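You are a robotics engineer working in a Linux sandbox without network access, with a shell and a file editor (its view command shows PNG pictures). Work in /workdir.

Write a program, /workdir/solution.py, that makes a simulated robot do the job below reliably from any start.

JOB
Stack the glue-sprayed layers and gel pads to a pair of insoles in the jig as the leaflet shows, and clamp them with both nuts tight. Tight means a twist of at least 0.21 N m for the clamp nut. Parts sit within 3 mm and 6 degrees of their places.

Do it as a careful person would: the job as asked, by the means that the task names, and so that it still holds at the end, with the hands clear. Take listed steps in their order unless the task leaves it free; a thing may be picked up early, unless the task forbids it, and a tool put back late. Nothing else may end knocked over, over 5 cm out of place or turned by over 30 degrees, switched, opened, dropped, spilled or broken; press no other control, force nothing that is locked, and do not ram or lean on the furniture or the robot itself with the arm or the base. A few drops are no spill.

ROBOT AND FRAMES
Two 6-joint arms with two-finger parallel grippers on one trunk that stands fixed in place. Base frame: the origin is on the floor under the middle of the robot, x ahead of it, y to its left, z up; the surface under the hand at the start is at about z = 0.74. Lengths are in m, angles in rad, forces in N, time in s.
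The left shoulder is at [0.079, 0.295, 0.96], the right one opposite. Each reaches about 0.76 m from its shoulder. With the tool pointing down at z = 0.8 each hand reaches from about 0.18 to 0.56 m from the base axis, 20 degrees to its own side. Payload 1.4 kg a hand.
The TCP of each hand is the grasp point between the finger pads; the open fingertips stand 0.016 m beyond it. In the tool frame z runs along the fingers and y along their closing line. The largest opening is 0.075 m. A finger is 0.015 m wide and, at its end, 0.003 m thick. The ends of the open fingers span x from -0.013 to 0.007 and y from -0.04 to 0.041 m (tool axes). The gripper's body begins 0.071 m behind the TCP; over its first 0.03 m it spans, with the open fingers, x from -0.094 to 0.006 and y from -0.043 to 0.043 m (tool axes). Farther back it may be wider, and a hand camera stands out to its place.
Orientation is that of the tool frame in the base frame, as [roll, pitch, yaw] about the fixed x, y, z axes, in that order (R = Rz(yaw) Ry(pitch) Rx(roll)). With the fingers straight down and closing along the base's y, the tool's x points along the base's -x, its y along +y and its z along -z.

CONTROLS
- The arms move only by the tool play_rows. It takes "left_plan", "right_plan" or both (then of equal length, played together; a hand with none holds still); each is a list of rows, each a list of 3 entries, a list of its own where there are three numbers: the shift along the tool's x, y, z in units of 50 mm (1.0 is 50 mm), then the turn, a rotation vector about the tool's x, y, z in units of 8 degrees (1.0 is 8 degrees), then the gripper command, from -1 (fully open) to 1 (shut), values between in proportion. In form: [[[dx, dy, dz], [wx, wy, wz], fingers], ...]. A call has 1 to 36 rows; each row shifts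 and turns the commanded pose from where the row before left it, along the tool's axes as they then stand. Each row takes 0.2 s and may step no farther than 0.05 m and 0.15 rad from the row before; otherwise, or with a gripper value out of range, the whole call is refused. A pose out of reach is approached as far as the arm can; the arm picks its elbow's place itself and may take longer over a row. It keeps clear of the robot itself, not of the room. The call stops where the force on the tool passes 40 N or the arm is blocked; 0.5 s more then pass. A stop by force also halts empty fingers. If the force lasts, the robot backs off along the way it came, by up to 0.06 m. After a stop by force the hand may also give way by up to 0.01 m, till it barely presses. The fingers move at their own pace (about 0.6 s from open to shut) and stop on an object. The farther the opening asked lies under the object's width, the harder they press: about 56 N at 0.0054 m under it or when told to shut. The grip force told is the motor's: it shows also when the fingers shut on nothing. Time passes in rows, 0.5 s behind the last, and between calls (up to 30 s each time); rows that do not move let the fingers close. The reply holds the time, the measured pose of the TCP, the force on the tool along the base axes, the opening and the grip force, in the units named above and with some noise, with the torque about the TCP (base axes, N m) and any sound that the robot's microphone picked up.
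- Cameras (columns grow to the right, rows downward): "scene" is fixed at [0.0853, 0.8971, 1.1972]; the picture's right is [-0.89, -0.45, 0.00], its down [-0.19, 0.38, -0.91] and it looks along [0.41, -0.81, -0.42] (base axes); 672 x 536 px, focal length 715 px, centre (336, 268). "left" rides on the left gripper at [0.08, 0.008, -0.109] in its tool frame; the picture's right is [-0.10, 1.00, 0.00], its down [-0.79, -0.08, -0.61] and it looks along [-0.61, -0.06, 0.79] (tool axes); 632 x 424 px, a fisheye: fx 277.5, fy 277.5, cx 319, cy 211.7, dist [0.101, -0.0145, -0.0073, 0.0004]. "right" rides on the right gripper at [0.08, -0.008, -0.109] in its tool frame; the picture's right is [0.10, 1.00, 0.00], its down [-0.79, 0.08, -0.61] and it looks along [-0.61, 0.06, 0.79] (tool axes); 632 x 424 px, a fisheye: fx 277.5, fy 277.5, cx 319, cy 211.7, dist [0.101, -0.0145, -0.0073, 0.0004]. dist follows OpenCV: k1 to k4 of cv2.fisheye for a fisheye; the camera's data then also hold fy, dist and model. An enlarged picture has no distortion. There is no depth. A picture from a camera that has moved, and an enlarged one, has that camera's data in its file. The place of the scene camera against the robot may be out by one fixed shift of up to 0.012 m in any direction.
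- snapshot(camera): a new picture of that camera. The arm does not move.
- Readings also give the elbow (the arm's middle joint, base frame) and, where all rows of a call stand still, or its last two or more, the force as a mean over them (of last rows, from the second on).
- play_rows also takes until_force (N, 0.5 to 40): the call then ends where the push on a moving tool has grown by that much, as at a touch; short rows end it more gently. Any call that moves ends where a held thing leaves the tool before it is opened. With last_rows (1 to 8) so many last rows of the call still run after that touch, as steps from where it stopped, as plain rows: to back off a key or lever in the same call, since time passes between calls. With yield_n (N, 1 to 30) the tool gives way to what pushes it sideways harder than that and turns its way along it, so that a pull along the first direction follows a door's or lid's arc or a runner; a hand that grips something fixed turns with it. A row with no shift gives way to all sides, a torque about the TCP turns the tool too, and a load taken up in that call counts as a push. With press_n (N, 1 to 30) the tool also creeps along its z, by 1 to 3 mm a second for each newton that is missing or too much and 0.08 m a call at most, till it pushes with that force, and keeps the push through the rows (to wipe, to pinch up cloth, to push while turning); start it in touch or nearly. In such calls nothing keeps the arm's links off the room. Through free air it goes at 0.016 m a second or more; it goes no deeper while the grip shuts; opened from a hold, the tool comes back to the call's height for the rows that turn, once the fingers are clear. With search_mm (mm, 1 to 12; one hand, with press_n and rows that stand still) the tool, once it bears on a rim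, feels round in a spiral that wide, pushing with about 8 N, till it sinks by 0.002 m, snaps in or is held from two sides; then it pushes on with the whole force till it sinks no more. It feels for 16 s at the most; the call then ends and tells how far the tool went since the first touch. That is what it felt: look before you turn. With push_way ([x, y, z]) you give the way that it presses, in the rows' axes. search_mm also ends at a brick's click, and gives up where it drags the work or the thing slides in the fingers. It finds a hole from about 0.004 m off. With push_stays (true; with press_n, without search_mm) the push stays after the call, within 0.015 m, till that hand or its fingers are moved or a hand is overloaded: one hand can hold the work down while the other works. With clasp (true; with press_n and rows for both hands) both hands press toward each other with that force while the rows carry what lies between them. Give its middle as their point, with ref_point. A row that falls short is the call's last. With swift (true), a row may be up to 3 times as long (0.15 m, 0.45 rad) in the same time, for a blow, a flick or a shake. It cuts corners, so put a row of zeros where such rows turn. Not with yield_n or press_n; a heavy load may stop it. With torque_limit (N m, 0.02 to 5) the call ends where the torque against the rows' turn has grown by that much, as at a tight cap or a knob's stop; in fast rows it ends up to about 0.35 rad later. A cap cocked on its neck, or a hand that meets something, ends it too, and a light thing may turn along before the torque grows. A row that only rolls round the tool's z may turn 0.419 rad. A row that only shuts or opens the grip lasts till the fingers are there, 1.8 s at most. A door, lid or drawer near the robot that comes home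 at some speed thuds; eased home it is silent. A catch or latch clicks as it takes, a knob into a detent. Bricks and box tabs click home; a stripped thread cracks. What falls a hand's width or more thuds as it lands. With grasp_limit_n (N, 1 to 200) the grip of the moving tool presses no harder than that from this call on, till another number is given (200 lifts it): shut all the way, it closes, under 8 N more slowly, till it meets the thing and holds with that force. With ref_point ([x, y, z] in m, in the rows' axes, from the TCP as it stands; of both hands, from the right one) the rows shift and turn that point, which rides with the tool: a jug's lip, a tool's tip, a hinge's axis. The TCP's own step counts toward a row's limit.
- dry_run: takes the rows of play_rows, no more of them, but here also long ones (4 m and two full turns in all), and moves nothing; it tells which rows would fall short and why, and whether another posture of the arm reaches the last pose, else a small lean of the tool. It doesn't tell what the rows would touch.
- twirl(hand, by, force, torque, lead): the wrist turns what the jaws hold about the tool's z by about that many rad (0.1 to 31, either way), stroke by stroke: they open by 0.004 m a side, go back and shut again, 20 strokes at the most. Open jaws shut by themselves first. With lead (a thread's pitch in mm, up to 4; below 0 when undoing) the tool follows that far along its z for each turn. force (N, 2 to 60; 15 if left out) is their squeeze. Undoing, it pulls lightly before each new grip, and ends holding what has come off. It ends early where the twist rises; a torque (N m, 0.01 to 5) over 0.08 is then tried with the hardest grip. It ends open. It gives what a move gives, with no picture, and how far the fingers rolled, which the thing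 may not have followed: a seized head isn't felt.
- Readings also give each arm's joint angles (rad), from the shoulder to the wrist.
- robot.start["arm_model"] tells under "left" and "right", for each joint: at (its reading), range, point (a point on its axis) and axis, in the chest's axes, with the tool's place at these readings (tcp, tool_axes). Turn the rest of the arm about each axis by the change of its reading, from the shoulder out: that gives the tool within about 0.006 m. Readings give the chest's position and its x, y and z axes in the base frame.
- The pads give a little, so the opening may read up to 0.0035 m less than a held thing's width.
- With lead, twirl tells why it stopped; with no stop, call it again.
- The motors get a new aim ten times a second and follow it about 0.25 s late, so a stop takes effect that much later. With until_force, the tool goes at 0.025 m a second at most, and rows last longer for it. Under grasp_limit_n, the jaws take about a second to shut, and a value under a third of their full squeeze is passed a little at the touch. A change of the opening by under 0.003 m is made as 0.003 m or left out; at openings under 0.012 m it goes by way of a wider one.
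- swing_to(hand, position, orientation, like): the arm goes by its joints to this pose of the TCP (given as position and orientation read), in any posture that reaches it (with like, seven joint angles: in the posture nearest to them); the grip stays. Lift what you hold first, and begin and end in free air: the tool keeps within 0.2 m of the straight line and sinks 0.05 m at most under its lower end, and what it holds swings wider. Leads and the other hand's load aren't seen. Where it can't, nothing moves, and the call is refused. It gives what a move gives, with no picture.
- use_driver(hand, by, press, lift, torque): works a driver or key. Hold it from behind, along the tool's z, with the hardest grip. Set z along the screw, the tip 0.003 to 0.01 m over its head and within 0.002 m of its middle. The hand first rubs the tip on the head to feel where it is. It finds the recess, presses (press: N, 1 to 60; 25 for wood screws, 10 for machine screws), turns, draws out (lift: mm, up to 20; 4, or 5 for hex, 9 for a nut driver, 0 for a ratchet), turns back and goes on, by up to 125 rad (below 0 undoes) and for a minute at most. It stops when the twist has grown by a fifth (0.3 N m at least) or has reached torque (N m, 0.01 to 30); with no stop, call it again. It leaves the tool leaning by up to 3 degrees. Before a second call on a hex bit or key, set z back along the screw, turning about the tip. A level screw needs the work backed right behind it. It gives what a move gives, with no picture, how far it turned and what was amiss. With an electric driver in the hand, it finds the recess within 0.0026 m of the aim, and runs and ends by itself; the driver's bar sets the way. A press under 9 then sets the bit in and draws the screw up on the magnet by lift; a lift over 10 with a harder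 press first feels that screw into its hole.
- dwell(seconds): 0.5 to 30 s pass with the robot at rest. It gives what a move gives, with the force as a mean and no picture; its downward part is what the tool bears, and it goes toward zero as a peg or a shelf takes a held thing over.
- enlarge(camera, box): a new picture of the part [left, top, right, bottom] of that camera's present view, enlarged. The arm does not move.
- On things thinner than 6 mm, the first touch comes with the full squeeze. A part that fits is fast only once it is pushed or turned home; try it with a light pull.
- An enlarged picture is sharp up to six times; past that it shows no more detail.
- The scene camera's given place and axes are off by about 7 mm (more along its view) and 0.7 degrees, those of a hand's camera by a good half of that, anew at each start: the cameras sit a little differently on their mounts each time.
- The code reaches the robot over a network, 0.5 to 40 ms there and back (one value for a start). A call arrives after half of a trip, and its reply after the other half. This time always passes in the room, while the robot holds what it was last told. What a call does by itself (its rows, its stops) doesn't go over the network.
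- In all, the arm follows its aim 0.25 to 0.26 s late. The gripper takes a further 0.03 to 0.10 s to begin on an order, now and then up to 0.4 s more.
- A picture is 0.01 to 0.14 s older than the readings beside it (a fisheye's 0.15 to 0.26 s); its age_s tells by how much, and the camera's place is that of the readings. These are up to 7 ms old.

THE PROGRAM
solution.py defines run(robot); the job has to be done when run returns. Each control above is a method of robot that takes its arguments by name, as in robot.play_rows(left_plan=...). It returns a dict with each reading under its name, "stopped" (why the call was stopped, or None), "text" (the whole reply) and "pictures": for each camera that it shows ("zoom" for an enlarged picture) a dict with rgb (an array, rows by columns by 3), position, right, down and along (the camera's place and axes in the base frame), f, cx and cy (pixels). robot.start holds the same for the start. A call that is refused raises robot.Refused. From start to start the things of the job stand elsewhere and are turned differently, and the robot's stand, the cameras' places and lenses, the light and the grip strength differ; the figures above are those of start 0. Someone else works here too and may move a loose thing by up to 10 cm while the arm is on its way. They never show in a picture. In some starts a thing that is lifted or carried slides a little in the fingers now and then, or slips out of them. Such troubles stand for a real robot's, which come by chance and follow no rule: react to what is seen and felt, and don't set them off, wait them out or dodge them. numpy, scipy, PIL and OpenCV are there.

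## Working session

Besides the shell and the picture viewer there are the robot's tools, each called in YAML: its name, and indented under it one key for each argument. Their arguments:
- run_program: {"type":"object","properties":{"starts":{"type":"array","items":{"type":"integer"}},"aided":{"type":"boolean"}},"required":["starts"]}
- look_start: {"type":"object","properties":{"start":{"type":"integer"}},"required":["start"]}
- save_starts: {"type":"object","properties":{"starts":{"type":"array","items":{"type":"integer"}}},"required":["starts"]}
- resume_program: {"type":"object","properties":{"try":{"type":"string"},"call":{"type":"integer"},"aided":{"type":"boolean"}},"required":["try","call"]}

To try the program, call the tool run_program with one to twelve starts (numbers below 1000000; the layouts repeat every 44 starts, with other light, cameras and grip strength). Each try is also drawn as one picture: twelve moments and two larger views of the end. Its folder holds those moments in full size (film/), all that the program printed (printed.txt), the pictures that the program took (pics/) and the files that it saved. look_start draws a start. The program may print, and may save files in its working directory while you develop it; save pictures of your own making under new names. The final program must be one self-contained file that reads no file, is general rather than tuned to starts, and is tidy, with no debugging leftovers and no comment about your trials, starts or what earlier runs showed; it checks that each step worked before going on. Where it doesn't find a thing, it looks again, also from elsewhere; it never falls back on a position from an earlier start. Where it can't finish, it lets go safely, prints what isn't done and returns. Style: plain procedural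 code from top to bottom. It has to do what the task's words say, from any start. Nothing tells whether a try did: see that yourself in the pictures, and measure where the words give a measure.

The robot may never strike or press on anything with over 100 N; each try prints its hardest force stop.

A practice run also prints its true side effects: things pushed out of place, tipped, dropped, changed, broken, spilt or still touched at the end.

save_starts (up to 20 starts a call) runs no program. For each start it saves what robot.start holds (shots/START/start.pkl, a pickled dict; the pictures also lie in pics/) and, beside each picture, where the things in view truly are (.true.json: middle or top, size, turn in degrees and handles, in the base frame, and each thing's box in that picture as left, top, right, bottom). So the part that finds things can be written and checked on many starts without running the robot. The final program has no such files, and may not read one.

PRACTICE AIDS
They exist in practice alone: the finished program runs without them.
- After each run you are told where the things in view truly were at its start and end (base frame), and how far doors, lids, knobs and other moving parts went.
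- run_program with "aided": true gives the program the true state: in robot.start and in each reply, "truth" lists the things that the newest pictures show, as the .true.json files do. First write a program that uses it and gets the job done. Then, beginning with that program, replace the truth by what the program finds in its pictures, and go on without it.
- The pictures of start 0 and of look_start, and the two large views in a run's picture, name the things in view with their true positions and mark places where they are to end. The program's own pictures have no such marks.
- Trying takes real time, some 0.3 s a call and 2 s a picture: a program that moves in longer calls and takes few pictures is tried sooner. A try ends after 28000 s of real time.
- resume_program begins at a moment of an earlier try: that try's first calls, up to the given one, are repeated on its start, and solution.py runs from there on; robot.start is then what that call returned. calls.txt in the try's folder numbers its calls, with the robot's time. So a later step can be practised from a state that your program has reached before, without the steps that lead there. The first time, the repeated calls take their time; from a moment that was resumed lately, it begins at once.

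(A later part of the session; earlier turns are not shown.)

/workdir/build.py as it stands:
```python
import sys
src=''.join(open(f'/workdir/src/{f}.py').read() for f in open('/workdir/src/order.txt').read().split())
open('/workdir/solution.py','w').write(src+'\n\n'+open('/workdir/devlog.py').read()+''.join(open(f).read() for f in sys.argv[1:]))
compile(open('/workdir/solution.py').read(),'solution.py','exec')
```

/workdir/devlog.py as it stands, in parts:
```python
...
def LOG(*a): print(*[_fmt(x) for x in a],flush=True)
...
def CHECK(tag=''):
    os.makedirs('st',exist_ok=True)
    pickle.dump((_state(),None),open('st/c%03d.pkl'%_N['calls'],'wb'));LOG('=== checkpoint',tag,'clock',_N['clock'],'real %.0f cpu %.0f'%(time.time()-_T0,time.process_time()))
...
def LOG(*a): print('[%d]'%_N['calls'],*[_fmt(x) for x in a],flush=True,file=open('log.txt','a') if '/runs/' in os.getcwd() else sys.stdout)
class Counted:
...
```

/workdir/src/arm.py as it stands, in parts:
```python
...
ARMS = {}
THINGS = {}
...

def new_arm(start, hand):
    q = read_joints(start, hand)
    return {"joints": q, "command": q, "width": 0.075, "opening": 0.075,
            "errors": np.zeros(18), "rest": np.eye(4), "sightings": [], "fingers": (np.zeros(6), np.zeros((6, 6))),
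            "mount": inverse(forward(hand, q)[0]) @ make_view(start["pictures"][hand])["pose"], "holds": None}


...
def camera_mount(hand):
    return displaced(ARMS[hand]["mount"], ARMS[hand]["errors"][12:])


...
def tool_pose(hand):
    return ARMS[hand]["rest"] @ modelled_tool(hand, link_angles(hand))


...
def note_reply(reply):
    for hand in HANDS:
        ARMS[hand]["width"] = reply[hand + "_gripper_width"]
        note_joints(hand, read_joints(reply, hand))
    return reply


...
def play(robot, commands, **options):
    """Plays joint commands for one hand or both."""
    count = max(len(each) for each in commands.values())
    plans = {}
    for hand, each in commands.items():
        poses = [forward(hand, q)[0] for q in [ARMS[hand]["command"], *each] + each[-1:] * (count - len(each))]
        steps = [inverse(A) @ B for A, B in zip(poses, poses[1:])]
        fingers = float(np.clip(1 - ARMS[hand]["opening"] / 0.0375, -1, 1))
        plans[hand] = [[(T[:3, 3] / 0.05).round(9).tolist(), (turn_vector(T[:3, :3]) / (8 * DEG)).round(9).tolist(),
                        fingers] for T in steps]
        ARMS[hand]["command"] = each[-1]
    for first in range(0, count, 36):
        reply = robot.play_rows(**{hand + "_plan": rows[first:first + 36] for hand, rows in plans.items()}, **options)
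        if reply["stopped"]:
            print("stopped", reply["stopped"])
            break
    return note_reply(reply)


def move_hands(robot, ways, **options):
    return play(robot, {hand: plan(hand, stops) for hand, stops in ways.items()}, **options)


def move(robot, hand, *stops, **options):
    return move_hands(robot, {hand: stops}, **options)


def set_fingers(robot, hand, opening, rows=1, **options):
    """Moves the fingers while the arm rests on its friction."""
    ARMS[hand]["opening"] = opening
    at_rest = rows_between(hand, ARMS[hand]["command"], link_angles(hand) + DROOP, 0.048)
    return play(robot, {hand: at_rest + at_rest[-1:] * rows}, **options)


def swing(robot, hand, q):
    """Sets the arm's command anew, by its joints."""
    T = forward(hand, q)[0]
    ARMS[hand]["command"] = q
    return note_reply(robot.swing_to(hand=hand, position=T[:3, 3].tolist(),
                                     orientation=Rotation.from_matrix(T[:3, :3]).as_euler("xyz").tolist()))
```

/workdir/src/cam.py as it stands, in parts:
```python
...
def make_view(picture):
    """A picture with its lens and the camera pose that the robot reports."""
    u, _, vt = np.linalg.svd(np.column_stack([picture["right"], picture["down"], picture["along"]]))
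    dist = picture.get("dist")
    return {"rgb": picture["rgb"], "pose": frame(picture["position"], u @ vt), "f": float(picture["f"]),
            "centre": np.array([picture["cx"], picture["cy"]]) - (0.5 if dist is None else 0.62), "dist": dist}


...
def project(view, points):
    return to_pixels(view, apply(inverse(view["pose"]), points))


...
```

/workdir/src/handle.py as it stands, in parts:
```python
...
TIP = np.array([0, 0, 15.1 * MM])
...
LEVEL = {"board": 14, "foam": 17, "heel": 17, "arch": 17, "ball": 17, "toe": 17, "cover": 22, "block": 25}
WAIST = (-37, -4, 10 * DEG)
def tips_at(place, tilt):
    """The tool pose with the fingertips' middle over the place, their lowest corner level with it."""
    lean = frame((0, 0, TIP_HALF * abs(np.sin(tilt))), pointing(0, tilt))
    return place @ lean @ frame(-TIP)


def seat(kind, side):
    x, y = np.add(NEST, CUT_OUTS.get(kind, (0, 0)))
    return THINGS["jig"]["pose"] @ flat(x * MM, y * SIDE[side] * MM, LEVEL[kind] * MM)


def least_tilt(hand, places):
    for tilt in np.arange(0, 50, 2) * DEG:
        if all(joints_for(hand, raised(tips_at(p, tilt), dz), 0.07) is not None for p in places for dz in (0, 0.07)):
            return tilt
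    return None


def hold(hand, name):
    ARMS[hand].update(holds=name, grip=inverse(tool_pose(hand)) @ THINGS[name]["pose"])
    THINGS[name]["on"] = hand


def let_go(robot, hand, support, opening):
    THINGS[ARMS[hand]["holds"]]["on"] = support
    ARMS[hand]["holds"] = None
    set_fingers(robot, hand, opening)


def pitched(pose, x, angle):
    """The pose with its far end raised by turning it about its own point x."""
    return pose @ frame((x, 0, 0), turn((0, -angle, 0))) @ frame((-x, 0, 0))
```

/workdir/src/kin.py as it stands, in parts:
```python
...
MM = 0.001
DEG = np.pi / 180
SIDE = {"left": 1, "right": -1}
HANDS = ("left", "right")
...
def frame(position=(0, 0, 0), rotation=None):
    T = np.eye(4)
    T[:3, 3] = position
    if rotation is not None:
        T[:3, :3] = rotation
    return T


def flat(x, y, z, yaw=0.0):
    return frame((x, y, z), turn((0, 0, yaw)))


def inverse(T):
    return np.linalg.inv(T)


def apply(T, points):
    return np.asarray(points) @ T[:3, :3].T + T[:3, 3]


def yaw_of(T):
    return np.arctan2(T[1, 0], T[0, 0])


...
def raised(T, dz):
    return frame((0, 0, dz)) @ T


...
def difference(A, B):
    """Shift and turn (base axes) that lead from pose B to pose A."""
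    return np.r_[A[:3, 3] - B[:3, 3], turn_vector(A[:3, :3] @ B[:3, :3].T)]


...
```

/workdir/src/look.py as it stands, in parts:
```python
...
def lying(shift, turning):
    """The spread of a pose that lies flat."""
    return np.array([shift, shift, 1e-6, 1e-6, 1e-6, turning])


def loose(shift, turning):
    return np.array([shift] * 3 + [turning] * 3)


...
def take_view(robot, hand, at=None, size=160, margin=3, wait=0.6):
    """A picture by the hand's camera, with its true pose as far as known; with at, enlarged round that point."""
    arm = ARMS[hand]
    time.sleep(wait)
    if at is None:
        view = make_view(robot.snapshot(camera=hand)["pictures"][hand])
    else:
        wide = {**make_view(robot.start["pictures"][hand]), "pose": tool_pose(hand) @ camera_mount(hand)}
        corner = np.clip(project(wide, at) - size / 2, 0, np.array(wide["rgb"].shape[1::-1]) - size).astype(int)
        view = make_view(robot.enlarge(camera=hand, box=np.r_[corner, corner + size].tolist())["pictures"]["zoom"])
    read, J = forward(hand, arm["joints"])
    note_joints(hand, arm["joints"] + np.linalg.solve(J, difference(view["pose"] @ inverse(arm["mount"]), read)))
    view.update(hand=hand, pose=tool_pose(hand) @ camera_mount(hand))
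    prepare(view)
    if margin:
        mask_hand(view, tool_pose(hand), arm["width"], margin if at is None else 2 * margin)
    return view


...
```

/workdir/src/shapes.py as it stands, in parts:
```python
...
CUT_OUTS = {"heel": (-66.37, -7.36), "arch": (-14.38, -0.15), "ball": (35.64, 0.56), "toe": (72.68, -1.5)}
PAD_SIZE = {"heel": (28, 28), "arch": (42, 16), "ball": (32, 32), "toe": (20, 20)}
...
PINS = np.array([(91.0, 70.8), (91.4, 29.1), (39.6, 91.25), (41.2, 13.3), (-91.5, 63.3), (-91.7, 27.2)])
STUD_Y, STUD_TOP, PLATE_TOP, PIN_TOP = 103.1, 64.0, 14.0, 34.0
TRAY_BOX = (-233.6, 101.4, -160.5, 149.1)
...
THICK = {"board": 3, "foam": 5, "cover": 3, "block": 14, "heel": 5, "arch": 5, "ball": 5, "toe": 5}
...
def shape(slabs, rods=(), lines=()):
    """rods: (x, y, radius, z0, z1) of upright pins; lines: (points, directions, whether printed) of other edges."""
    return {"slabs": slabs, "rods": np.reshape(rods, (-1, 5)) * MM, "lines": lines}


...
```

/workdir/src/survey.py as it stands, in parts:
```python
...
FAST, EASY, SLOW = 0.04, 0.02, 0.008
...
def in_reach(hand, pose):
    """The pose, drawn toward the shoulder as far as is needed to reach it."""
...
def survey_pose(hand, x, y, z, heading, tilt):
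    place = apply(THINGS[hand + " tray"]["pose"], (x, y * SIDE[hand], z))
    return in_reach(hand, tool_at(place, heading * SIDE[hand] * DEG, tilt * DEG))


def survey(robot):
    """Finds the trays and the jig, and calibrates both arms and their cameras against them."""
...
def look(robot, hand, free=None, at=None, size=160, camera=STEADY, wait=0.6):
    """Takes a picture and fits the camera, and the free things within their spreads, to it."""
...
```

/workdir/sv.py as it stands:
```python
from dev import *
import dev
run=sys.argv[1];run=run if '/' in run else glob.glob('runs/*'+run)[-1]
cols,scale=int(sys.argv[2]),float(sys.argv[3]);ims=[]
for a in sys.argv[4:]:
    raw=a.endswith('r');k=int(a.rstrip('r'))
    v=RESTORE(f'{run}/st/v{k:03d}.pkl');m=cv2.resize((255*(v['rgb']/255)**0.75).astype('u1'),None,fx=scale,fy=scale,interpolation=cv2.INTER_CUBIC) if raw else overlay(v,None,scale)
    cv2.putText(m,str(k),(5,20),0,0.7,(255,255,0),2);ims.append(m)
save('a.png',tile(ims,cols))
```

View /workdir/pics/a.png

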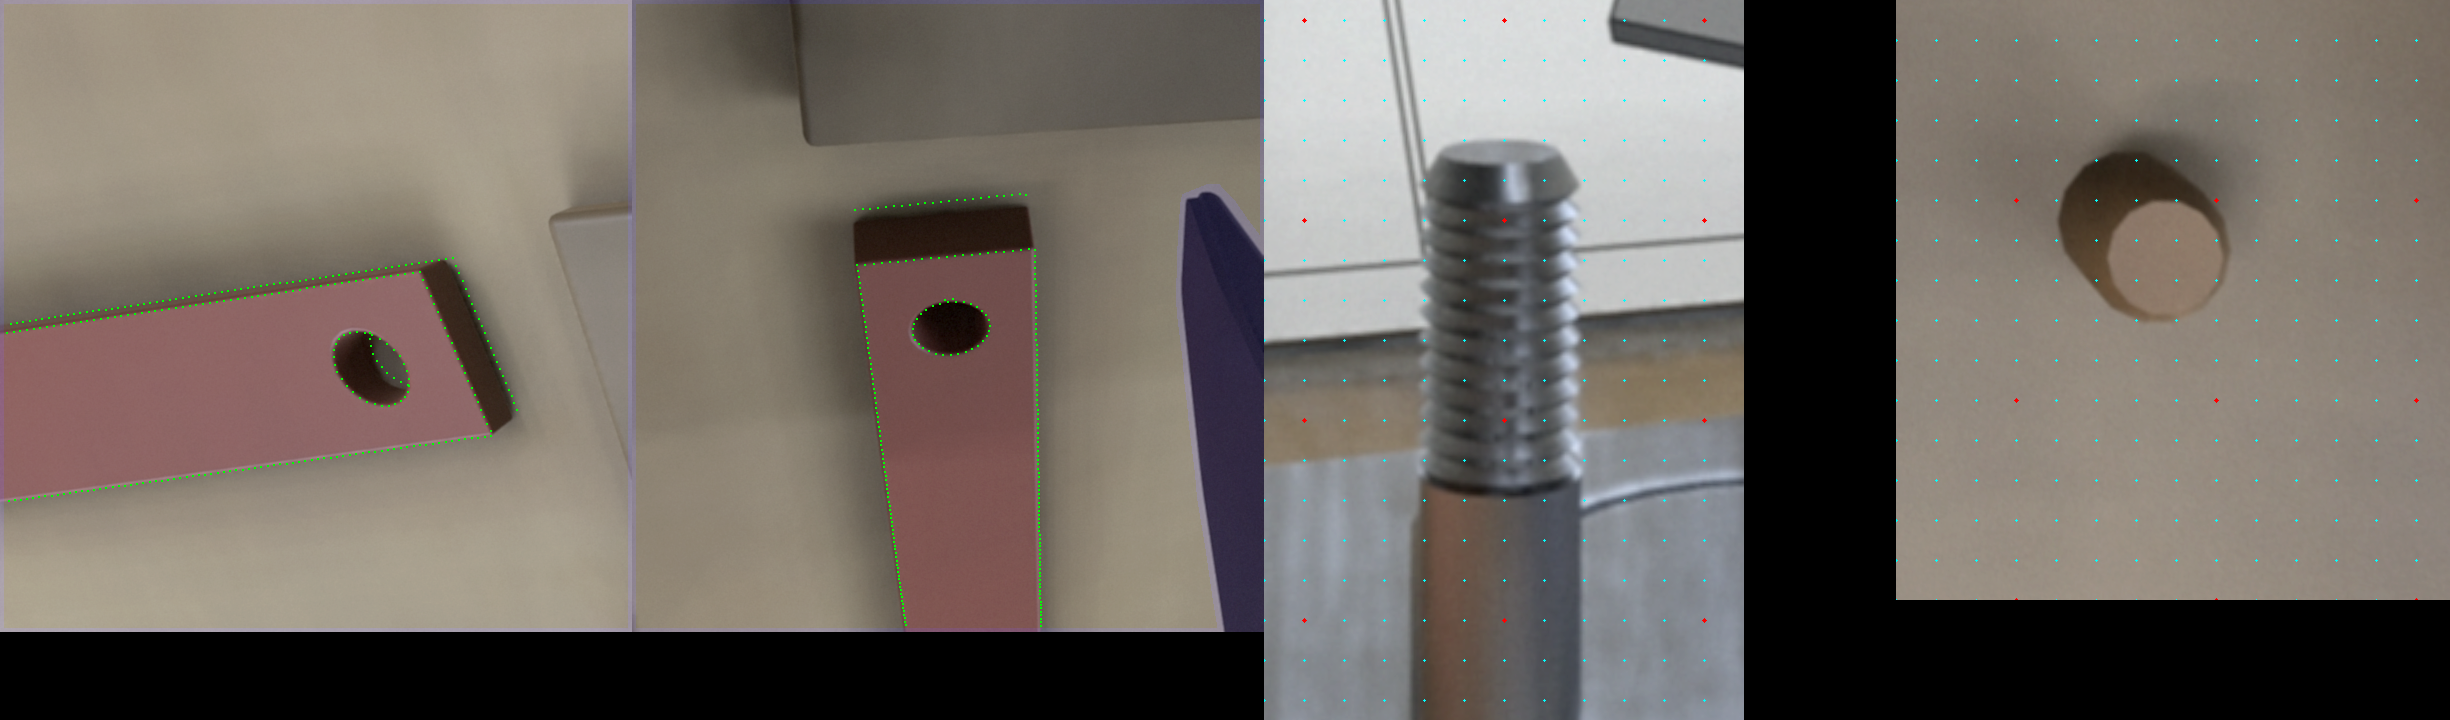

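```bash
cd /workdir && python - <<'EOF'
s=open('src/arm.py').read()
s=s.replace('''def new_arm(''','''class Mishap(Exception):
    """An attempt that went wrong and can be made again."""


def new_arm(''')
s=s.replace('''"holds": None}''','''"holds": None,
            "adrift": False, "lens": {**make_view(start["pictures"][hand]), "rgb": None}}''')
a=s.index('    for first in range(0, count, 36):');b=s.index('def move_hands')
s=s[:a]+'''    for first in range(0, count, 36):
        reply = robot.play_rows(**{hand + "_plan": rows[first:first + 36] for hand, rows in plans.items()}, **options)
        note_reply(reply)
        if reply["stopped"]:
            for hand in HANDS:
                ARMS[hand]["adrift"] = True
            for hand in commands:
                ARMS[hand]["command"] = ARMS[hand]["joints"]
            raise Mishap(reply["stopped"])
    return reply


'''+s[b:]
s=s.replace('''    ARMS[hand]["command"] = q
    return note_reply(robot.swing_to''','''    ARMS[hand].update(command=q, adrift=False)
    return note_reply(robot.swing_to''')
open('src/arm.py','w').write(s)
s=open('src/look.py').read()
s=s.replace('''        wide = {**make_view(robot.start["pictures"][hand]), "pose": tool_pose(hand) @ camera_mount(hand)}
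        corner = np.clip(project(wide, at) - size / 2, 0, np.array(wide["rgb"].shape[1::-1]) - size).astype(int)''','''        wide = {**arm["lens"], "pose": tool_pose(hand) @ camera_mount(hand)}
        corner = np.clip(project(wide, at) - size / 2, 0, wide["size"] - size).astype(int)''')
open('src/look.py','w').write(s)
s=open('src/cam.py').read()
s=s.replace('''(0.5 if dist is None else 0.62), "dist": dist}''','''(0.5 if dist is None else 0.62), "dist": dist,
            "size": np.array(picture["rgb"].shape[1::-1])}''')
open('src/cam.py','w').write(s)
s=open('src/shapes.py').read()
s=s.replace("103.1, 64.0","103.0, 63.6")
open('src/shapes.py','w').write(s)
EOF
cat > /tmp/t2.py <<'EOF'
def off(A,B): return difference(A,B)*1000
def rel(A,B): return difference(inverse(B)@A,np.eye(4))*1000
def near(robot,h,goal,weights,tag):
    for k in range(4):
        e=rel(tool_pose(h)@frame(TIP),goal@frame(TIP));LOG(tag,k,e)
        if np.abs(np.atleast_2d(weights)@e).max()<1: break
        if k<3: move(robot,h,(goal,SLOW))
def layer(robot,h,kind):
    s=SIDE[h]
    n=h+' '+kind;g=flat(WAIST[0]*MM,WAIST[1]*MM*s,(THICK[kind]-min(THICK[kind]+1.5,10))*MM,WAIST[2]*s)
    tilt=least_tilt(h,[THINGS[n]['pose']@g,seat(kind,h)@frame((0.008,0,0))@g]);LOG(n,'tilt',tilt/DEG)
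    G=lambda:tips_at(THINGS[n]['pose']@g,tilt)
    ARMS[h]['opening']=0.060
    move(robot,h,(raised(G(),0.07),FAST),(raised(G(),0.014),EASY));look(robot,h,{n:lying(.002,.02)},wait=0.3)
    move(robot,h,(G(),SLOW));near(robot,h,G(),np.diag([1/4,1/2.5,1/1.5,0,0,0]),'at grip')
    r=set_fingers(robot,h,0,grasp_limit_n=10);LOG('grip',r[h+'_gripper_width']*1000,r[h+'_grip_force'])
    hold(h,n);g0=ARMS[h]['grip']
    S=lambda dx,z,a:pitched(seat(kind,h)@frame((dx*MM,0,(z-LEVEL[kind])*MM)),-0.09,a*DEG)@inverse(ARMS[h]['grip'])
    move(robot,h,(raised(G(),0.065),EASY),(S(3,80,4),FAST),(S(3,41,4),EASY))
    for attempt in range(4):
        look(robot,h,{n:loose(.002,.03)},wait=0.3);LOG('in hand',off(ARMS[h]['grip'],g0),ARMS[h]['width']*1000)
        for k in range(4):
            e=rel(THINGS[n]['pose'],seat(kind,h));lat=e[1]+e[5]*np.array([-.09,.04]);LOG('hover',k,e,lat)
            if np.abs(lat/[1.5,0.7]).max()<1 or k==3: break
            move(robot,h,(S(3,39,4),SLOW))
        end=S(0,LEVEL[kind]+2.5,0)
        move(robot,h,(S(3,30.5,4),SLOW),(S(-3,30.5,4),0.004),(end,0.004))
        look(robot,h,{n:loose(.001,.03)},wait=0.3);toe=apply(inverse(THINGS['jig']['pose'])@THINGS[n]['pose'],[(.09,0,0),(-.09,0,0)])[:,2]*1000
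        LOG('DOWN',n,attempt,'miss',off(tool_pose(h),end),'seat',rel(THINGS[n]['pose'],seat(kind,h)),'toe',toe)
        if toe.max()<31: break
        move(robot,h,(S(3,41,4),SLOW))
    let_go(robot,h,'jig',0.056);T=THINGS[n]['pose'];THINGS[n]['pose']=flat(*T[:2,3],seat(kind,h)[2,3],yaw_of(T))
    move(robot,h,(raised(tool_pose(h),0.065),EASY));v=look(robot,h,{n:lying(.002,.02)},wait=0.3);LOG('PLACED',n,rel(THINGS[n]['pose'],seat(kind,h)),v['seen'][n])
    CHECK(n)
def pad(robot,h,kind,depth=3.2,A=15):
    s=SIDE[h];n=h+' '+kind;g=flat(0.0025,0,(5-depth)*MM);f=h+' foam'
    hole=lambda:THINGS[f]['pose']@flat(CUT_OUTS[kind][0]*MM,CUT_OUTS[kind][1]*MM*s,0)
    tilt=least_tilt(h,[THINGS[n]['pose']@g,pitched(hole(),0,A*DEG)@frame((0.008,0,0))@g]);LOG(n,'tilt',tilt/DEG)
    G=lambda:tips_at(THINGS[n]['pose']@g,tilt)
    ARMS[h]['opening']=(PAD_SIZE[kind][1]+12)*MM
    Z=lambda sp:look(robot,h,{n:sp,**({f:lying(.001,.01)} if np.linalg.norm((tool_pose(h)-hole())[:3,3])<0.1 else {})},at=THINGS[n]['pose'][:3,3],size=220,wait=0.3)
    move(robot,h,(raised(G(),0.07),FAST),(raised(G(),0.012),EASY));look(robot,h,{n:lying(.002,.02 if kind=='arch' else 1e-6)},wait=0.3)
    move(robot,h,(G(),SLOW));near(robot,h,G(),np.diag([1/1.5,1/1.5,1/0.7,0,0,0]),'at grip')
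    r=set_fingers(robot,h,0,grasp_limit_n=15,rows=2);LOG('grip',r[h+'_gripper_width']*1000,r[h+'_grip_force'])
    hold(h,n);g0=ARMS[h]['grip'];g0[1,3]=0
    S=lambda dx,z,a:pitched(hole()@frame((dx*MM,0,z*MM)),0,a*DEG)@inverse(ARMS[h]['grip'])
    move(robot,h,(raised(G(),0.065),EASY),(S(3,64,A),FAST),(S(2.5,16,A),EASY))
    Z(np.array([.001,.0005,.0005,.03,.05,.02]));LOG('in hand',off(ARMS[h]['grip'],g0),ARMS[h]['width']*1000,'hole',rel(THINGS[n]['pose'],hole()))
    for way in ([(2.5,4,A)],[(-2.5,3.5,A)]):
        stops=[(S(*w),0.005) for w in way]
        move(robot,h,*stops)
        Z(np.array([.0005,.0005,.0005,.03,.08,.02]));LOG('miss',off(tool_pose(h),stops[-1][0]),'hole',rel(THINGS[n]['pose'],hole()),'in hand',off(ARMS[h]['grip'],g0))
    let_go(robot,h,f,(PAD_SIZE[kind][1]+7)*MM);THINGS[n]['pose']=hole()
    move(robot,h,(raised(tool_pose(h),0.02),EASY));v=Z(lying(.0003,.01));LOG('PLACED',n,rel(THINGS[n]['pose'],hole()),v['seen'][n],'foam',rel(THINGS[f]['pose'],seat('foam',h)),v['seen'][f])
    move(robot,h,(in_reach(h,raised(tool_pose(h),0.04)),FAST))
    CHECK(n)
EOF
cat > /tmp/r.py <<'EOF'
def run(robot):
    robot=Counted(robot)
    survey(robot);CHECK('survey')
    for h in HANDS:
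        o='left' if h=='right' else 'right'
        move(robot,o,(survey_pose(o,-0.15,-0.02,0.12,0,10),FAST))
        for kind in ('board','foam'): layer(robot,h,kind)
    for h in HANDS[::-1]:
        o='left' if h=='right' else 'right'
        move(robot,o,(survey_pose(o,-0.15,-0.02,0.12,0,10),FAST))
        for kind in ('heel','arch','ball','toe'): pad(robot,h,kind)
EOF
python build.py /tmp/t2.py /tmp/r.py
```

```text
(no output)
```

run_program:
  starts: [13,15]

```text
start 13: the program ran to its end; ended at 303 s after 207 calls; force stops 0; side effects: none; picture: runs/015_start13/film.png
truly, at the start (base frame, m): lay-up jig middle [0.495, 0.01, 0.772], turned -90.0 degrees; left-foot fibre board middle [0.517, 0.208, 0.758], turned -89.0 degrees; left-foot cut-out foam layer middle [0.516, 0.308, 0.759], turned -89.0 degrees; left-foot top cover middle [0.514, 0.408, 0.758], turned -89.0 degrees; left-foot press block middle [0.354, 0.251, 0.756], turned 1.0 degrees; heel gel pad middle [0.386, 0.426, 0.758], turned -89.0 degrees; arch gel pad middle [0.318, 0.435, 0.758], turned -89.0 degrees; ball gel pad middle [0.313, 0.385, 0.758], turned -89.0 degrees; toe gel pad middle [0.383, 0.379, 0.758], turned -89.0 degrees; right-foot fibre board middle [0.511, -0.189, 0.758], turned -90.0 degrees; right-foot cut-out foam layer middle [0.511, -0.289, 0.759], turned -90.0 degrees; right-foot top cover middle [0.51, -0.389, 0.758], turned -90.0 degrees; right-foot press block middle [0.348, -0.232, 0.756], turned 180.0 degrees; heel gel pad middle [0.382, -0.407, 0.758], turned -90.0 degrees; arch gel pad middle [0.313, -0.417, 0.758], turned -90.0 degrees; ball gel pad middle [0.309, -0.367, 0.758], turned -90.0 degrees
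truly, at the end (base frame, m): lay-up jig middle [0.495, 0.01, 0.772], turned -90.0 degrees; left-foot fibre board middle [0.497, 0.061, 0.755], turned -89.0 degrees; left-foot cut-out foam layer middle [0.496, 0.061, 0.759], turned -90.0 degrees; left-foot top cover middle [0.514, 0.408, 0.758], turned -89.0 degrees; left-foot press block middle [0.354, 0.251, 0.756], turned 1.0 degrees; heel gel pad middle [0.43, 0.053, 0.759], turned -93.0 degrees; arch gel pad middle [0.482, 0.06, 0.761], turned -90.0 degrees; ball gel pad middle [0.531, 0.06, 0.763], turned -89.0 degrees; toe gel pad middle [0.569, 0.06, 0.759], turned -89.0 degrees; right-foot fibre board middle [0.496, -0.043, 0.755], turned -90.0 degrees; right-foot cut-out foam layer middle [0.496, -0.043, 0.759], turned -90.0 degrees; right-foot top cover middle [0.51, -0.389, 0.758], turned -90.0 degrees; right-foot press block middle [0.348, -0.232, 0.756], turned 180.0 degrees; heel gel pad middle [0.429, -0.036, 0.759], turned -90.0 degrees; arch gel pad middle [0.481, -0.039, 0.763], turned -92.0 degrees; ball gel pad middle [0.531, -0.044, 0.759], turned -92.0 degrees

start 15: the program ran to its end; ended at 298 s after 216 calls; force stops 0; side effects: none; picture: runs/015_start15/film.png
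truly, at the start (base frame, m): lay-up jig middle [0.495, 0.01, 0.772], turned -90.0 degrees; left-foot fibre board middle [0.543, 0.223, 0.758], turned -86.0 degrees; left-foot cut-out foam layer middle [0.537, 0.323, 0.759], turned -86.0 degrees; left-foot top cover middle [0.531, 0.423, 0.758], turned -86.0 degrees; left-foot press block middle [0.378, 0.257, 0.756], turned 4.0 degrees; heel gel pad middle [0.401, 0.434, 0.758], turned -86.0 degrees; arch gel pad middle [0.333, 0.439, 0.758], turned -86.0 degrees; ball gel pad middle [0.331, 0.389, 0.758], turned -86.0 degrees; toe gel pad middle [0.401, 0.387, 0.758], turned -86.0 degrees; right-foot fibre board middle [0.521, -0.191, 0.758], turned -90.0 degrees; right-foot cut-out foam layer middle [0.521, -0.291, 0.759], turned -90.0 degrees; right-foot top cover middle [0.521, -0.391, 0.758], turned -90.0 degrees; right-foot press block middle [0.359, -0.236, 0.756], turned 180.0 degrees; heel gel pad middle [0.393, -0.41, 0.758], turned -90.0 degrees; arch gel pad middle [0.325, -0.42, 0.758], turned -90.0 degrees; ball gel pad middle [0.32, -0.37, 0.758], turned -90.0 degrees
truly, at the end (base frame, m): lay-up jig middle [0.495, 0.01, 0.772], turned -90.0 degrees; left-foot fibre board middle [0.495, 0.061, 0.755], turned -90.0 degrees; left-foot cut-out foam layer middle [0.537, 0.323, 0.759], turned -86.0 degrees; left-foot top cover middle [0.531, 0.423, 0.758], turned -86.0 degrees; left-foot press block middle [0.378, 0.257, 0.756], turned 4.0 degrees; heel gel pad middle [0.425, 0.053, 0.759], turned -90.0 degrees; arch gel pad middle [0.479, 0.06, 0.759], turned -89.0 degrees; ball gel pad middle [0.528, 0.059, 0.759], turned -91.0 degrees; toe gel pad middle [0.556, 0.057, 0.759], turned -92.0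 degrees; right-foot fibre board middle [0.494, -0.043, 0.755], turned -90.0 degrees; right-foot cut-out foam layer middle [0.495, -0.042, 0.759], turned -90.0 degrees; right-foot top cover middle [0.521, -0.391, 0.758], turned -90.0 degrees; right-foot press block middle [0.359, -0.236, 0.756], turned 180.0 degrees; heel gel pad middle [0.427, -0.034, 0.762], turned -87.0 degrees; arch gel pad middle [0.479, -0.041, 0.762], turned -94.0 degrees; ball gel pad middle [0.527, -0.041, 0.763], turned -90.0 degrees
```

```bash
cd /workdir && for s in 13 15; do cut -c1-170 runs/015_start$s/log.txt | grep -v '] look\|checkpoint\|camera\|fingers\|errors\|tray\|] jig' | sed 's/  */ /g' | awk '/heel tilt/{exit} {print}'; done
```

```text
[28] left board tilt 2.00
[31] at grip 0 [ 1.03 2.15 1.73 -1.73 6.09 4.44]
[32] at grip 1 [-0.65 1.36 -0.31 1.68 -0.55 -2.39]
[33] grip 48.40 7.60
[35] in hand [-0.57 1.14 -0.16 3.55 1.38 11.29] 48.40
[35] hover 0 [ -3.41 -0.28 27.61 6.4 -49.32 -20.4 ] [ 1.56 -1.09]
[36] hover 1 [ 1.19 -0.23 32.1 -0.39 -65.43 -1.57] [-0.09 -0.29]
[38] DOWN left board 0 miss [-1.02 0.3 5.37 -5.93 4.79 -9.92] seat [ -1.28 0.44 7.05 31.38 -37.06 11.34] toe [24.4 17.7]
[41] PLACED left board [-0.81 0.09 0. 0. 0. 8.29] 206/0.85
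[41] left foam tilt 2.00
[44] at grip 0 [-0.33 1.7 1.78 -2.77 -0.11 -6.76]
[45] at grip 1 [ 0.17 1.5 1.83 -1.04 1.94 3.37]
[46] at grip 2 [ 1.27 1.6 1.39 -1.22 6.39 -2.27]
[47] grip 48.40 8.10
[49] in hand [ 0.03 2.75 0.58 -3.54 -1.12 -24.34] 48.00
[49] hover 0 [ -4.25 -1.3 25.65 10.91 -53.31 16.15] [-2.76 -0.66]
[50] hover 1 [ 5.52 -3.52 31.06 -7.68 -78.14 -8.02] [-2.8 -3.84]
[51] hover 2 [ 2.75 -0.08 27.86 3.49 -74.23 4.21] [-0.46 0.08]
[53] DOWN left foam 0 miss [-0.36 -0.37 -0.76 2.1 2.87 -4.26] seat [-0.72 -0.18 1.52 -4.64 6.82 -3.68] toe [17.91 19.13]
[56] PLACED left foam [-0.14 -0.01 0. 0. 0. -7.56] 439/0.97
[57] right board tilt 2.00
[60] at grip 0 [ 2.92 -0.37 3.24 3.77 4.34 -3.28]
[61] at grip 1 [-2.64 1.32 -2.58 -2.95 -4.06 -0.27]
[62] at grip 2 [ 0.75 -0.33 1.38 -0.9 1.5 -0.27]
[63] grip 48.40 3.00
[65] in hand [-1.12 -1.98 2.13 13.69 21.87 36.67] 48.00
[65] hover 0 [ -3.75 3.2 27.67 -18.61 -37.28 -25.66] [5.51 2.17]
[66] hover 1 [ 2.55 0.55 28.98 2.17 -66.29 1.85] [0.39 0.63]
[68] DOWN right board 0 miss [ 0.06 0.55 0.36 -9.16 0.28 0.55] seat [-0.18 0. 2.91 -5.92 4.64 -4.47] toe [16.49 17.33]
[71] PLACED right board [ 0.24 0.23 0. 0. 0. 10.05] 209/0.94
[71] right foam tilt 2.00
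[74] at grip 0 [ 1.5 -0.03 1.48 1.4 0.29 1.62]
[75] grip 48.00 14.30
[77] in hand [ 0.48 -0.32 0.07 0.4 -8.6 33.76] 48.00
[77] hover 0 [ -5.64 5.91 25.23 -9.95 -62.48 -17.97] [7.53 5.19]
[78] hover 1 [ 3.68 0.68 27.87 -0.69 -70.21 -2.39] [0.89 0.58]
[80] DOWN right foam 0 miss [-1.09 0.78 0.47 -6.74 -2.12 0.72] seat [-1.58 0.7 2.95 -0.1 6.34 -1.37] toe [19.38 20.52]
[83] PLACED right foam [-1.01 0.57 0. -0. 0. 2.37] 427/0.95
[24] left board tilt 0.00
[27] at grip 0 [-0.34 -0.67 0.5 -0.81 2.48 1.68]
[28] grip 48.00 15.40
[30] in hand [-0.13 -0.99 -0.12 -7.01 -1.39 -5.44] 48.00
[30] hover 0 [ -2.84 -2.83 27.38 11.53 -63.75 -4.43] [-2.43 -3.01]
[31] hover 1 [ 3.36 5.58 31.5 -1.48 -65.07 8.39] [4.83 5.92]
[32] hover 2 [ 3.78 2.13 29.12 2.57 -69.04 1.9 ] [1.96 2.2 ]
[33] hover 3 [ 3.81 1.11 32.04 0.63 -72.06 1.06] [1.02 1.16]
[35] DOWN left board 0 miss [ 0.43 0.32 1.24 -0.8 -0.26 2.46] seat [-0.07 1.07 3.65 1.3 1.24 9.62] toe [17.54 17.76]
[38] PLACED left board [ 0.54 0.66 -0. 0. 0. 2.81] 212/0.85
[38] left foam tilt 0.00
[41] at grip 0 [ 2.66 9.94 -5.89 -8.29 16.09 -10.04]
[42] at grip 1 [ 2.67 10.07 -5.89 -10.42 15.87 -9.78]
[43] at grip 2 [ 2.68 9.85 -5.89 -8.25 16.11 -9.97]
[44] at grip 3 [ 2.62 9.84 -5.89 -8.22 15.93 -9.97]
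[45] grip 44.50 0.00
[47] in hand [ -0.68 1.27 2.63 -2.34 -23.34 -26.04] 0.00
[47] hover 0 [ -1.42 -6.02 25.28 8.49 -82.81 9.82] [-6.9 -5.63]
[48] hover 1 [ 2.83 0.59 27.38 1.63 -62.5 0.56] [0.54 0.61]
[50] DOWN left foam 0 miss [ 0.45 -1.37 -0.01 0.24 5.53 1.72] seat [ 0.59 0.88 -0.39 55.17 -41.47 5.11] toe [20.35 12.86]
[53] PLACED left foam [ 0.34 0.57 -0. 0. 0. 0.98] 436/0.30
[54] right board tilt 6.00
[57] at grip 0 [ 1.73 -0.15 0.39 3.28 2.94 -5.31]
[58] grip 48.50 2.50
[60] in hand [ 0.63 1.2 -1.18 21.95 3.84 -16.07] 47.50
[60] hover 0 [ -8.64 6.83 31.4 -15.94 -49.78 24.53] [4.63 7.82]
[61] hover 1 [ 0.49 0.07 28.32 -3.83 -67.73 2.33] [-0.14 0.16]
[63] DOWN right board 0 miss [-1.31 1.19 4.09 5.76 3.59 9.45] seat [ -1.48 0.38 5.65 -30.03 26.87 -3.37] toe [17.23 22.06]
[66] PLACED right board [ -0.27 -0.19 0. 0. 0. -21.38] 219/0.79
[66] right foam tilt 6.00
[69] at grip 0 [ 3.24 -3.91 -1.03 9.97 11.15 5.61]
[70] at grip 1 [ 2.69 -3.32 -0.84 8.34 10.64 0.3 ]
[71] at grip 2 [ 1.62 -2.38 -1.19 7.48 7.08 6.28]
[72] grip 48.00 14.50
[74] in hand [-0.4 -1.28 0.32 4.02 -1.06 6.36] 47.80
[74] hover 0 [ -5.43 4.28 25.98 -14.98 -58.17 7.27] [3.63 4.57]
[75] hover 1 [ 2.98 0.91 31.4 1.57 -75.44 3.48] [0.6 1.05]
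[76] hover 2 [ 1.84 0.26 26.83 -2.4 -67.28 1.87] [0.09 0.34]
[78] DOWN right foam 0 miss [-1.78 -0.12 -1.36 -1.17 -3.25 2.81] seat [-1.79 0.03 1.03 0.71 0.38 2.94] toe [17.99 18.06]
[81] PLACED right foam [-1.71 0.77 0. 0. 0. 1.48] 449/0.92
```

```bash
cd /workdir && for s in 13; do cut -c1-190 runs/015_start$s/log.txt | grep -v '] look\|checkpoint\|camera\|fingers\|errors\|tray\|] jig' | sed 's/  */ /g' | awk '/heel tilt/{p=1} p{print}'; done
```

```text
[84] right heel tilt 0.00
[87] at grip 0 [-0.56 0.09 0.42 1.45 -2.92 -1.43]
[88] grip 27.30 13.70
[90] in hand [ -0.57 -0.11 -0.04 78.35 -17.86 -10.29] 26.90 hole [ -1.25 5.71 14.74 -78.57 -273. 12.38]
[92] miss [-1.09 4.54 3.16 15.39 1.61 5.79] hole [ 0.82 4.81 7.27 9.57 -259.76 4.59] in hand [ -0.48 -0.13 -0.16 84.92 -17.65 -10.84]
[94] miss [ 3.74 2.9 2.98 13.77 -13.25 -4.69] hole [ 1.58 3.19 6.54 13.05 -274.95 -8.89] in hand [ -0.47 -0.14 -0.18 84.57 -17.71 -11.75]
[97] PLACED right heel [-0.28 0.23 -0. -0. -0. -0.04] 59/0.53 foam [ 0.23 -0.79 0. 0. 0. 5.25] 258/0.80
[98] right arch tilt 0.00
[101] at grip 0 [ 0.44 0.3 0.25 0.83 -2.82 -1.7 ]
[102] grip 15.20 15.20
[104] in hand [ -0.33 0.1 0.33 -13.87 -0.89 -2.2 ] 15.20 hole [ -2.37 7.29 13.75 14.76 -255.02 19.87]
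[106] miss [-3.98 6.12 4.89 13.06 4.89 8.5 ] hole [ -1.48 6.36 8.85 21.47 -239.06 6.84] in hand [ -0.4 0.15 0.38 -21.44 16.71 -1.7 ]
[108] miss [ 1.07 5.69 6. 19.91 -11.41 4.67] hole [ -1.5 6.16 9.54 22.62 -271.83 0.89] in hand [ -0.4 0.14 0.37 -23.37 17.8 -0.52]
[111] PLACED right arch [-0.07 -0.38 0. -0. -0. 1.75] 68/0.53 foam [-0.06 -0.75 0. 0. 0. 4.61] 306/0.77
[112] right ball tilt 4.00
[115] at grip 0 [ 1.77 1.08 2.1 0.86 5.26 -1.06]
[116] at grip 1 [-0.46 -0.47 0.91 3.19 1.51 -0.12]
[117] at grip 2 [ 1.58 -0.07 0.6 0.46 8.99 1.61]
[118] at grip 3 [ 1.18 1.51 0.76 -3.75 2.57 -3.62]
[119] grip 31.20 10.70
[121] in hand [-0.18 0.14 0.44 2.34 -1.83 -2.13] 31.20 hole [ -4.25 6.27 11.83 -7.21 -255.28 16.01]
[123] miss [-3.23 3.56 3.72 8.44 8.34 6.44] hole [ -0.83 3.73 7.63 9.68 -230.5 4.64] in hand [-0.15 0.15 0.49 1.86 21. -1.16]
[125] miss [ 1.25 2.77 1.64 2.81 -10.13 -1.33] hole [ -1.2 2.93 5.03 9.28 -59.34 1.45] in hand [ 0.35 0.18 0.47 -4.1 233.51 3.03]
[128] PLACED right ball [-0.02 -0.38 0. 0. -0. -0.04] 67/0.42 foam [-0.7 -0.34 0. 0. 0. -4.62] 252/0.76
[129] right toe tilt 12.00
[132] at grip 0 [ 0.52 -1.09 1.33 1.14 -1.84 7.19]
[133] at grip 1 [-0.29 -0.78 -0.15 1.23 0.35 3.57]
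[134] grip 19.10 13.40
[136] in hand [ -1.42 -0.13 -0.21 -14.66 -57.9 3.29] 19.10 hole [ -2.07 8.71 8.89 12.67 -309.95 17.18]
[138] miss [-2.58 6.36 2.32 10.88 5.73 11.02] hole [ -0.75 7.14 6.08 99.52 -217.54 10.18] in hand [ -1.3 0.27 -0.03 -96.3 -20.19 33.08]
[140] miss [ 1.81 5.81 2.95 14.71 -17.28 6.42] hole [ -0.43 6.24 6.5 68.99 -276.48 3.95] in hand [ -1.22 0.59 -0.08 -146.1 -18.03 51.11]
[143] PLACED right toe [-0.07 -0.33 0. -0. -0. -0.06] 41/0.46 foam [ 0.13 -0.01 0. 0. 0. -8.95] 180/0.83
[145] left heel tilt 0.00
[148] at grip 0 [ 1.77 0.13 1.69 1.05 5.14 -2.17]
[149] at grip 1 [ 0.65 0.34 0.91 0.05 0.96 -2.03]
[150] at grip 2 [ 0.53 0.33 0.67 -0.17 0.3 -1.95]
[151] grip 27.30 6.50
[153] in hand [ -0.25 -0.34 0.06 65.73 -0.9 -10.46] 26.90 hole [ -0.82 -0.92 12.61 -57.33 -255.86 -4.01]
[155] miss [ 0.99 1.27 1.56 -0.07 -3.51 10.05] hole [ 3.67 1.38 5.43 -2.45 -271.23 9.65] in hand [ -0.33 -0.38 0.22 69.4 -6.81 -11.14]
[157] miss [ 3.17 0.46 2.04 -3.47 -9.9 2.95] hole [ 0.98 0.44 5.7 -5.14 -268.31 4.78] in hand [ -0.19 -0.36 0.04 71.44 -3.31 -12.78]
[160] PLACED left heel [ 0.13 0.15 -0. -0. 0. -0.1 ] 60/0.88 foam [ 0.28 -0.93 -0. 0. 0. 12.2 ] 293/0.88
[161] left arch tilt 0.00
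[164] at grip 0 [ 1.28 -0.44 -0.18 -1.26 0.76 -7.35]
[165] grip 15.20 16.80
[167] in hand [ -0.71 -0.21 -0.39 6.09 4.11 -23.94] 15.20 hole [ -1.18 -4.46 13.07 -5.63 -254.23 18.01]
[169] miss [-3.31 -2.98 4.99 0.1 8.72 -7.19] hole [ -1.22 -3.08 9.12 -3.45 -249.73 -5.86] in hand [ -0.57 -0.2 -0.58 8.69 7.43 -24.68]
[171] miss [ 1.59 -2.52 5.89 -12.28 -10.5 4.13] hole [ -0.92 -2.57 9.54 -13.2 -270. 5.15] in hand [ -0.46 -0.19 -0.73 10.31 9.82 -24.61]
[174] PLACED left arch [-0.22 0.38 -0. 0. -0. 1.2 ] 85/0.55 foam [ 1.26 -0.59 -0. 0. 0. 1.22] 319/0.90
[175] left ball tilt 4.00
[178] at grip 0 [ 2.74 -0.73 0.22 -3.64 5.99 -2.57]
[179] at grip 1 [-2.03 0.45 -0.95 -0.78 -5.14 4.83]
[180] at grip 2 [ 0.95 -1.52 0.32 0.41 -0.5 -7.51]
[181] at grip 3 [-0.59 -0.28 -0.22 -0.89 -3.2 -2.73]
[182] grip 31.20 11.10
[184] in hand [-0.41 -0.15 0.22 21.43 -5.27 -4.69] 31.20 hole [ -1.86 -4.61 11.74 -15.55 -257.71 -9.67]
[186] miss [-3.54 -3.21 3.23 -7.43 4.85 -2.23] hole [ -1.2 -3.3 7.16 -8.73 -187.53 -1.92] in hand [-0.19 -0.16 0.21 22.47 64.21 -4.87]
[188] miss [ 0.21 -1.91 4.57 -11.24 -13.11 4.34] hole [ -1.36 -2.8 8.13 -9. -249.68 6.58] in hand [-0.13 -0.16 0.18 21.4 89.52 -3.58]
[191] PLACED left ball [-0.08 0.46 0. -0. -0. 0.14] 67/0.43 foam [-0.47 0.18 0. 0. 0. 2.6 ] 278/0.81
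[192] left toe tilt 12.00
[195] at grip 0 [ 2.23 1.09 0.47 -5.64 -0.71 -6.49]
[196] at grip 1 [-0.67 1.04 -0.19 -2.05 -2.62 1.56]
[197] grip 19.10 5.60
[199] in hand [ -1.08 -0.26 0.29 37.99 -11.26 -13.73] 18.70 hole [ -1.9 -3.42 10.36 -37.29 -265.44 -6.09]
[201] miss [-3.21 -1.22 2.68 5.84 5.55 -4.43] hole [ -1.19 -1.22 6.64 -4.86 -260.45 -5.2 ] in hand [ -1.1 -0.39 0.3 47.26 -15.56 -17.33]
[203] miss [ 2.13 -0.6 2.74 -7.56 -9.1 7.62] hole [ -0.31 -0.82 6.27 -5.99 -267.36 7.16] in hand [ -1.07 -0.35 0.31 46.69 -11.97 -16.99]
[206] PLACED left toe [-0.38 -0.42 -0. -0. -0. -0.06] 41/0.68 foam [ 0.96 -0.38 0. 0. -0. 8.91] 181/0.80
```

```bash
cd /workdir && export OMP_NUM_THREADS=1 OPENBLAS_NUM_THREADS=1 && grep -h '^\[\(35\|38\|49\|53\|68\)\] look' runs/015_start13/log.txt | cut -c1-200; python sv.py 015_start13 3 1 38 53 68 92 94 97 157 160 174; ls runs/015_start13/film; head -5 runs/015_start13/calls.txt | cut -c1-300
```

```text
[35] look left [-0.54  0.58 -0.37  3.78  5.07  0.7 ] Lboard:118/0.92 Lblock:93/0.91 jig:426/0.89
[38] look left [ 0.03  0.44  0.08  0.58 -0.53  1.55] Lboard:107/0.65 Lblock:68/0.90 jig:396/0.89
[49] look left [-0.07  1.25 -0.57  2.72  4.89  3.08] Lboard:47/0.72 Lfoam:342/0.96 Lblock:97/0.94 jig:418/0.86
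[53] look left [ 0.18 -0.41  0.01  1.21 -0.54  0.88] Lboard:37/0.78 Lfoam:330/0.92 Lblock:62/0.87 jig:407/0.94
[68] look right [ 0.54  0.32  0.2  -4.9  -2.09 -0.86] Lboard:100/0.96 Lfoam:321/0.87 Rboard:104/0.75 Rblock:40/0.88 jig:337/0.74
00_0s.png
01_23s.png
02_40s.png
03_64s.png
04_85s.png
05_102s.png
06_121s.png
07_142s.png
08_173s.png
09_220s.png
10_257s.png
11_303s.png
1 1.1 s swing_to
2 1.8 s snapshot
3 4.0 s swing_to
4 4.6 s snapshot
5 9.7 s swing_to
```

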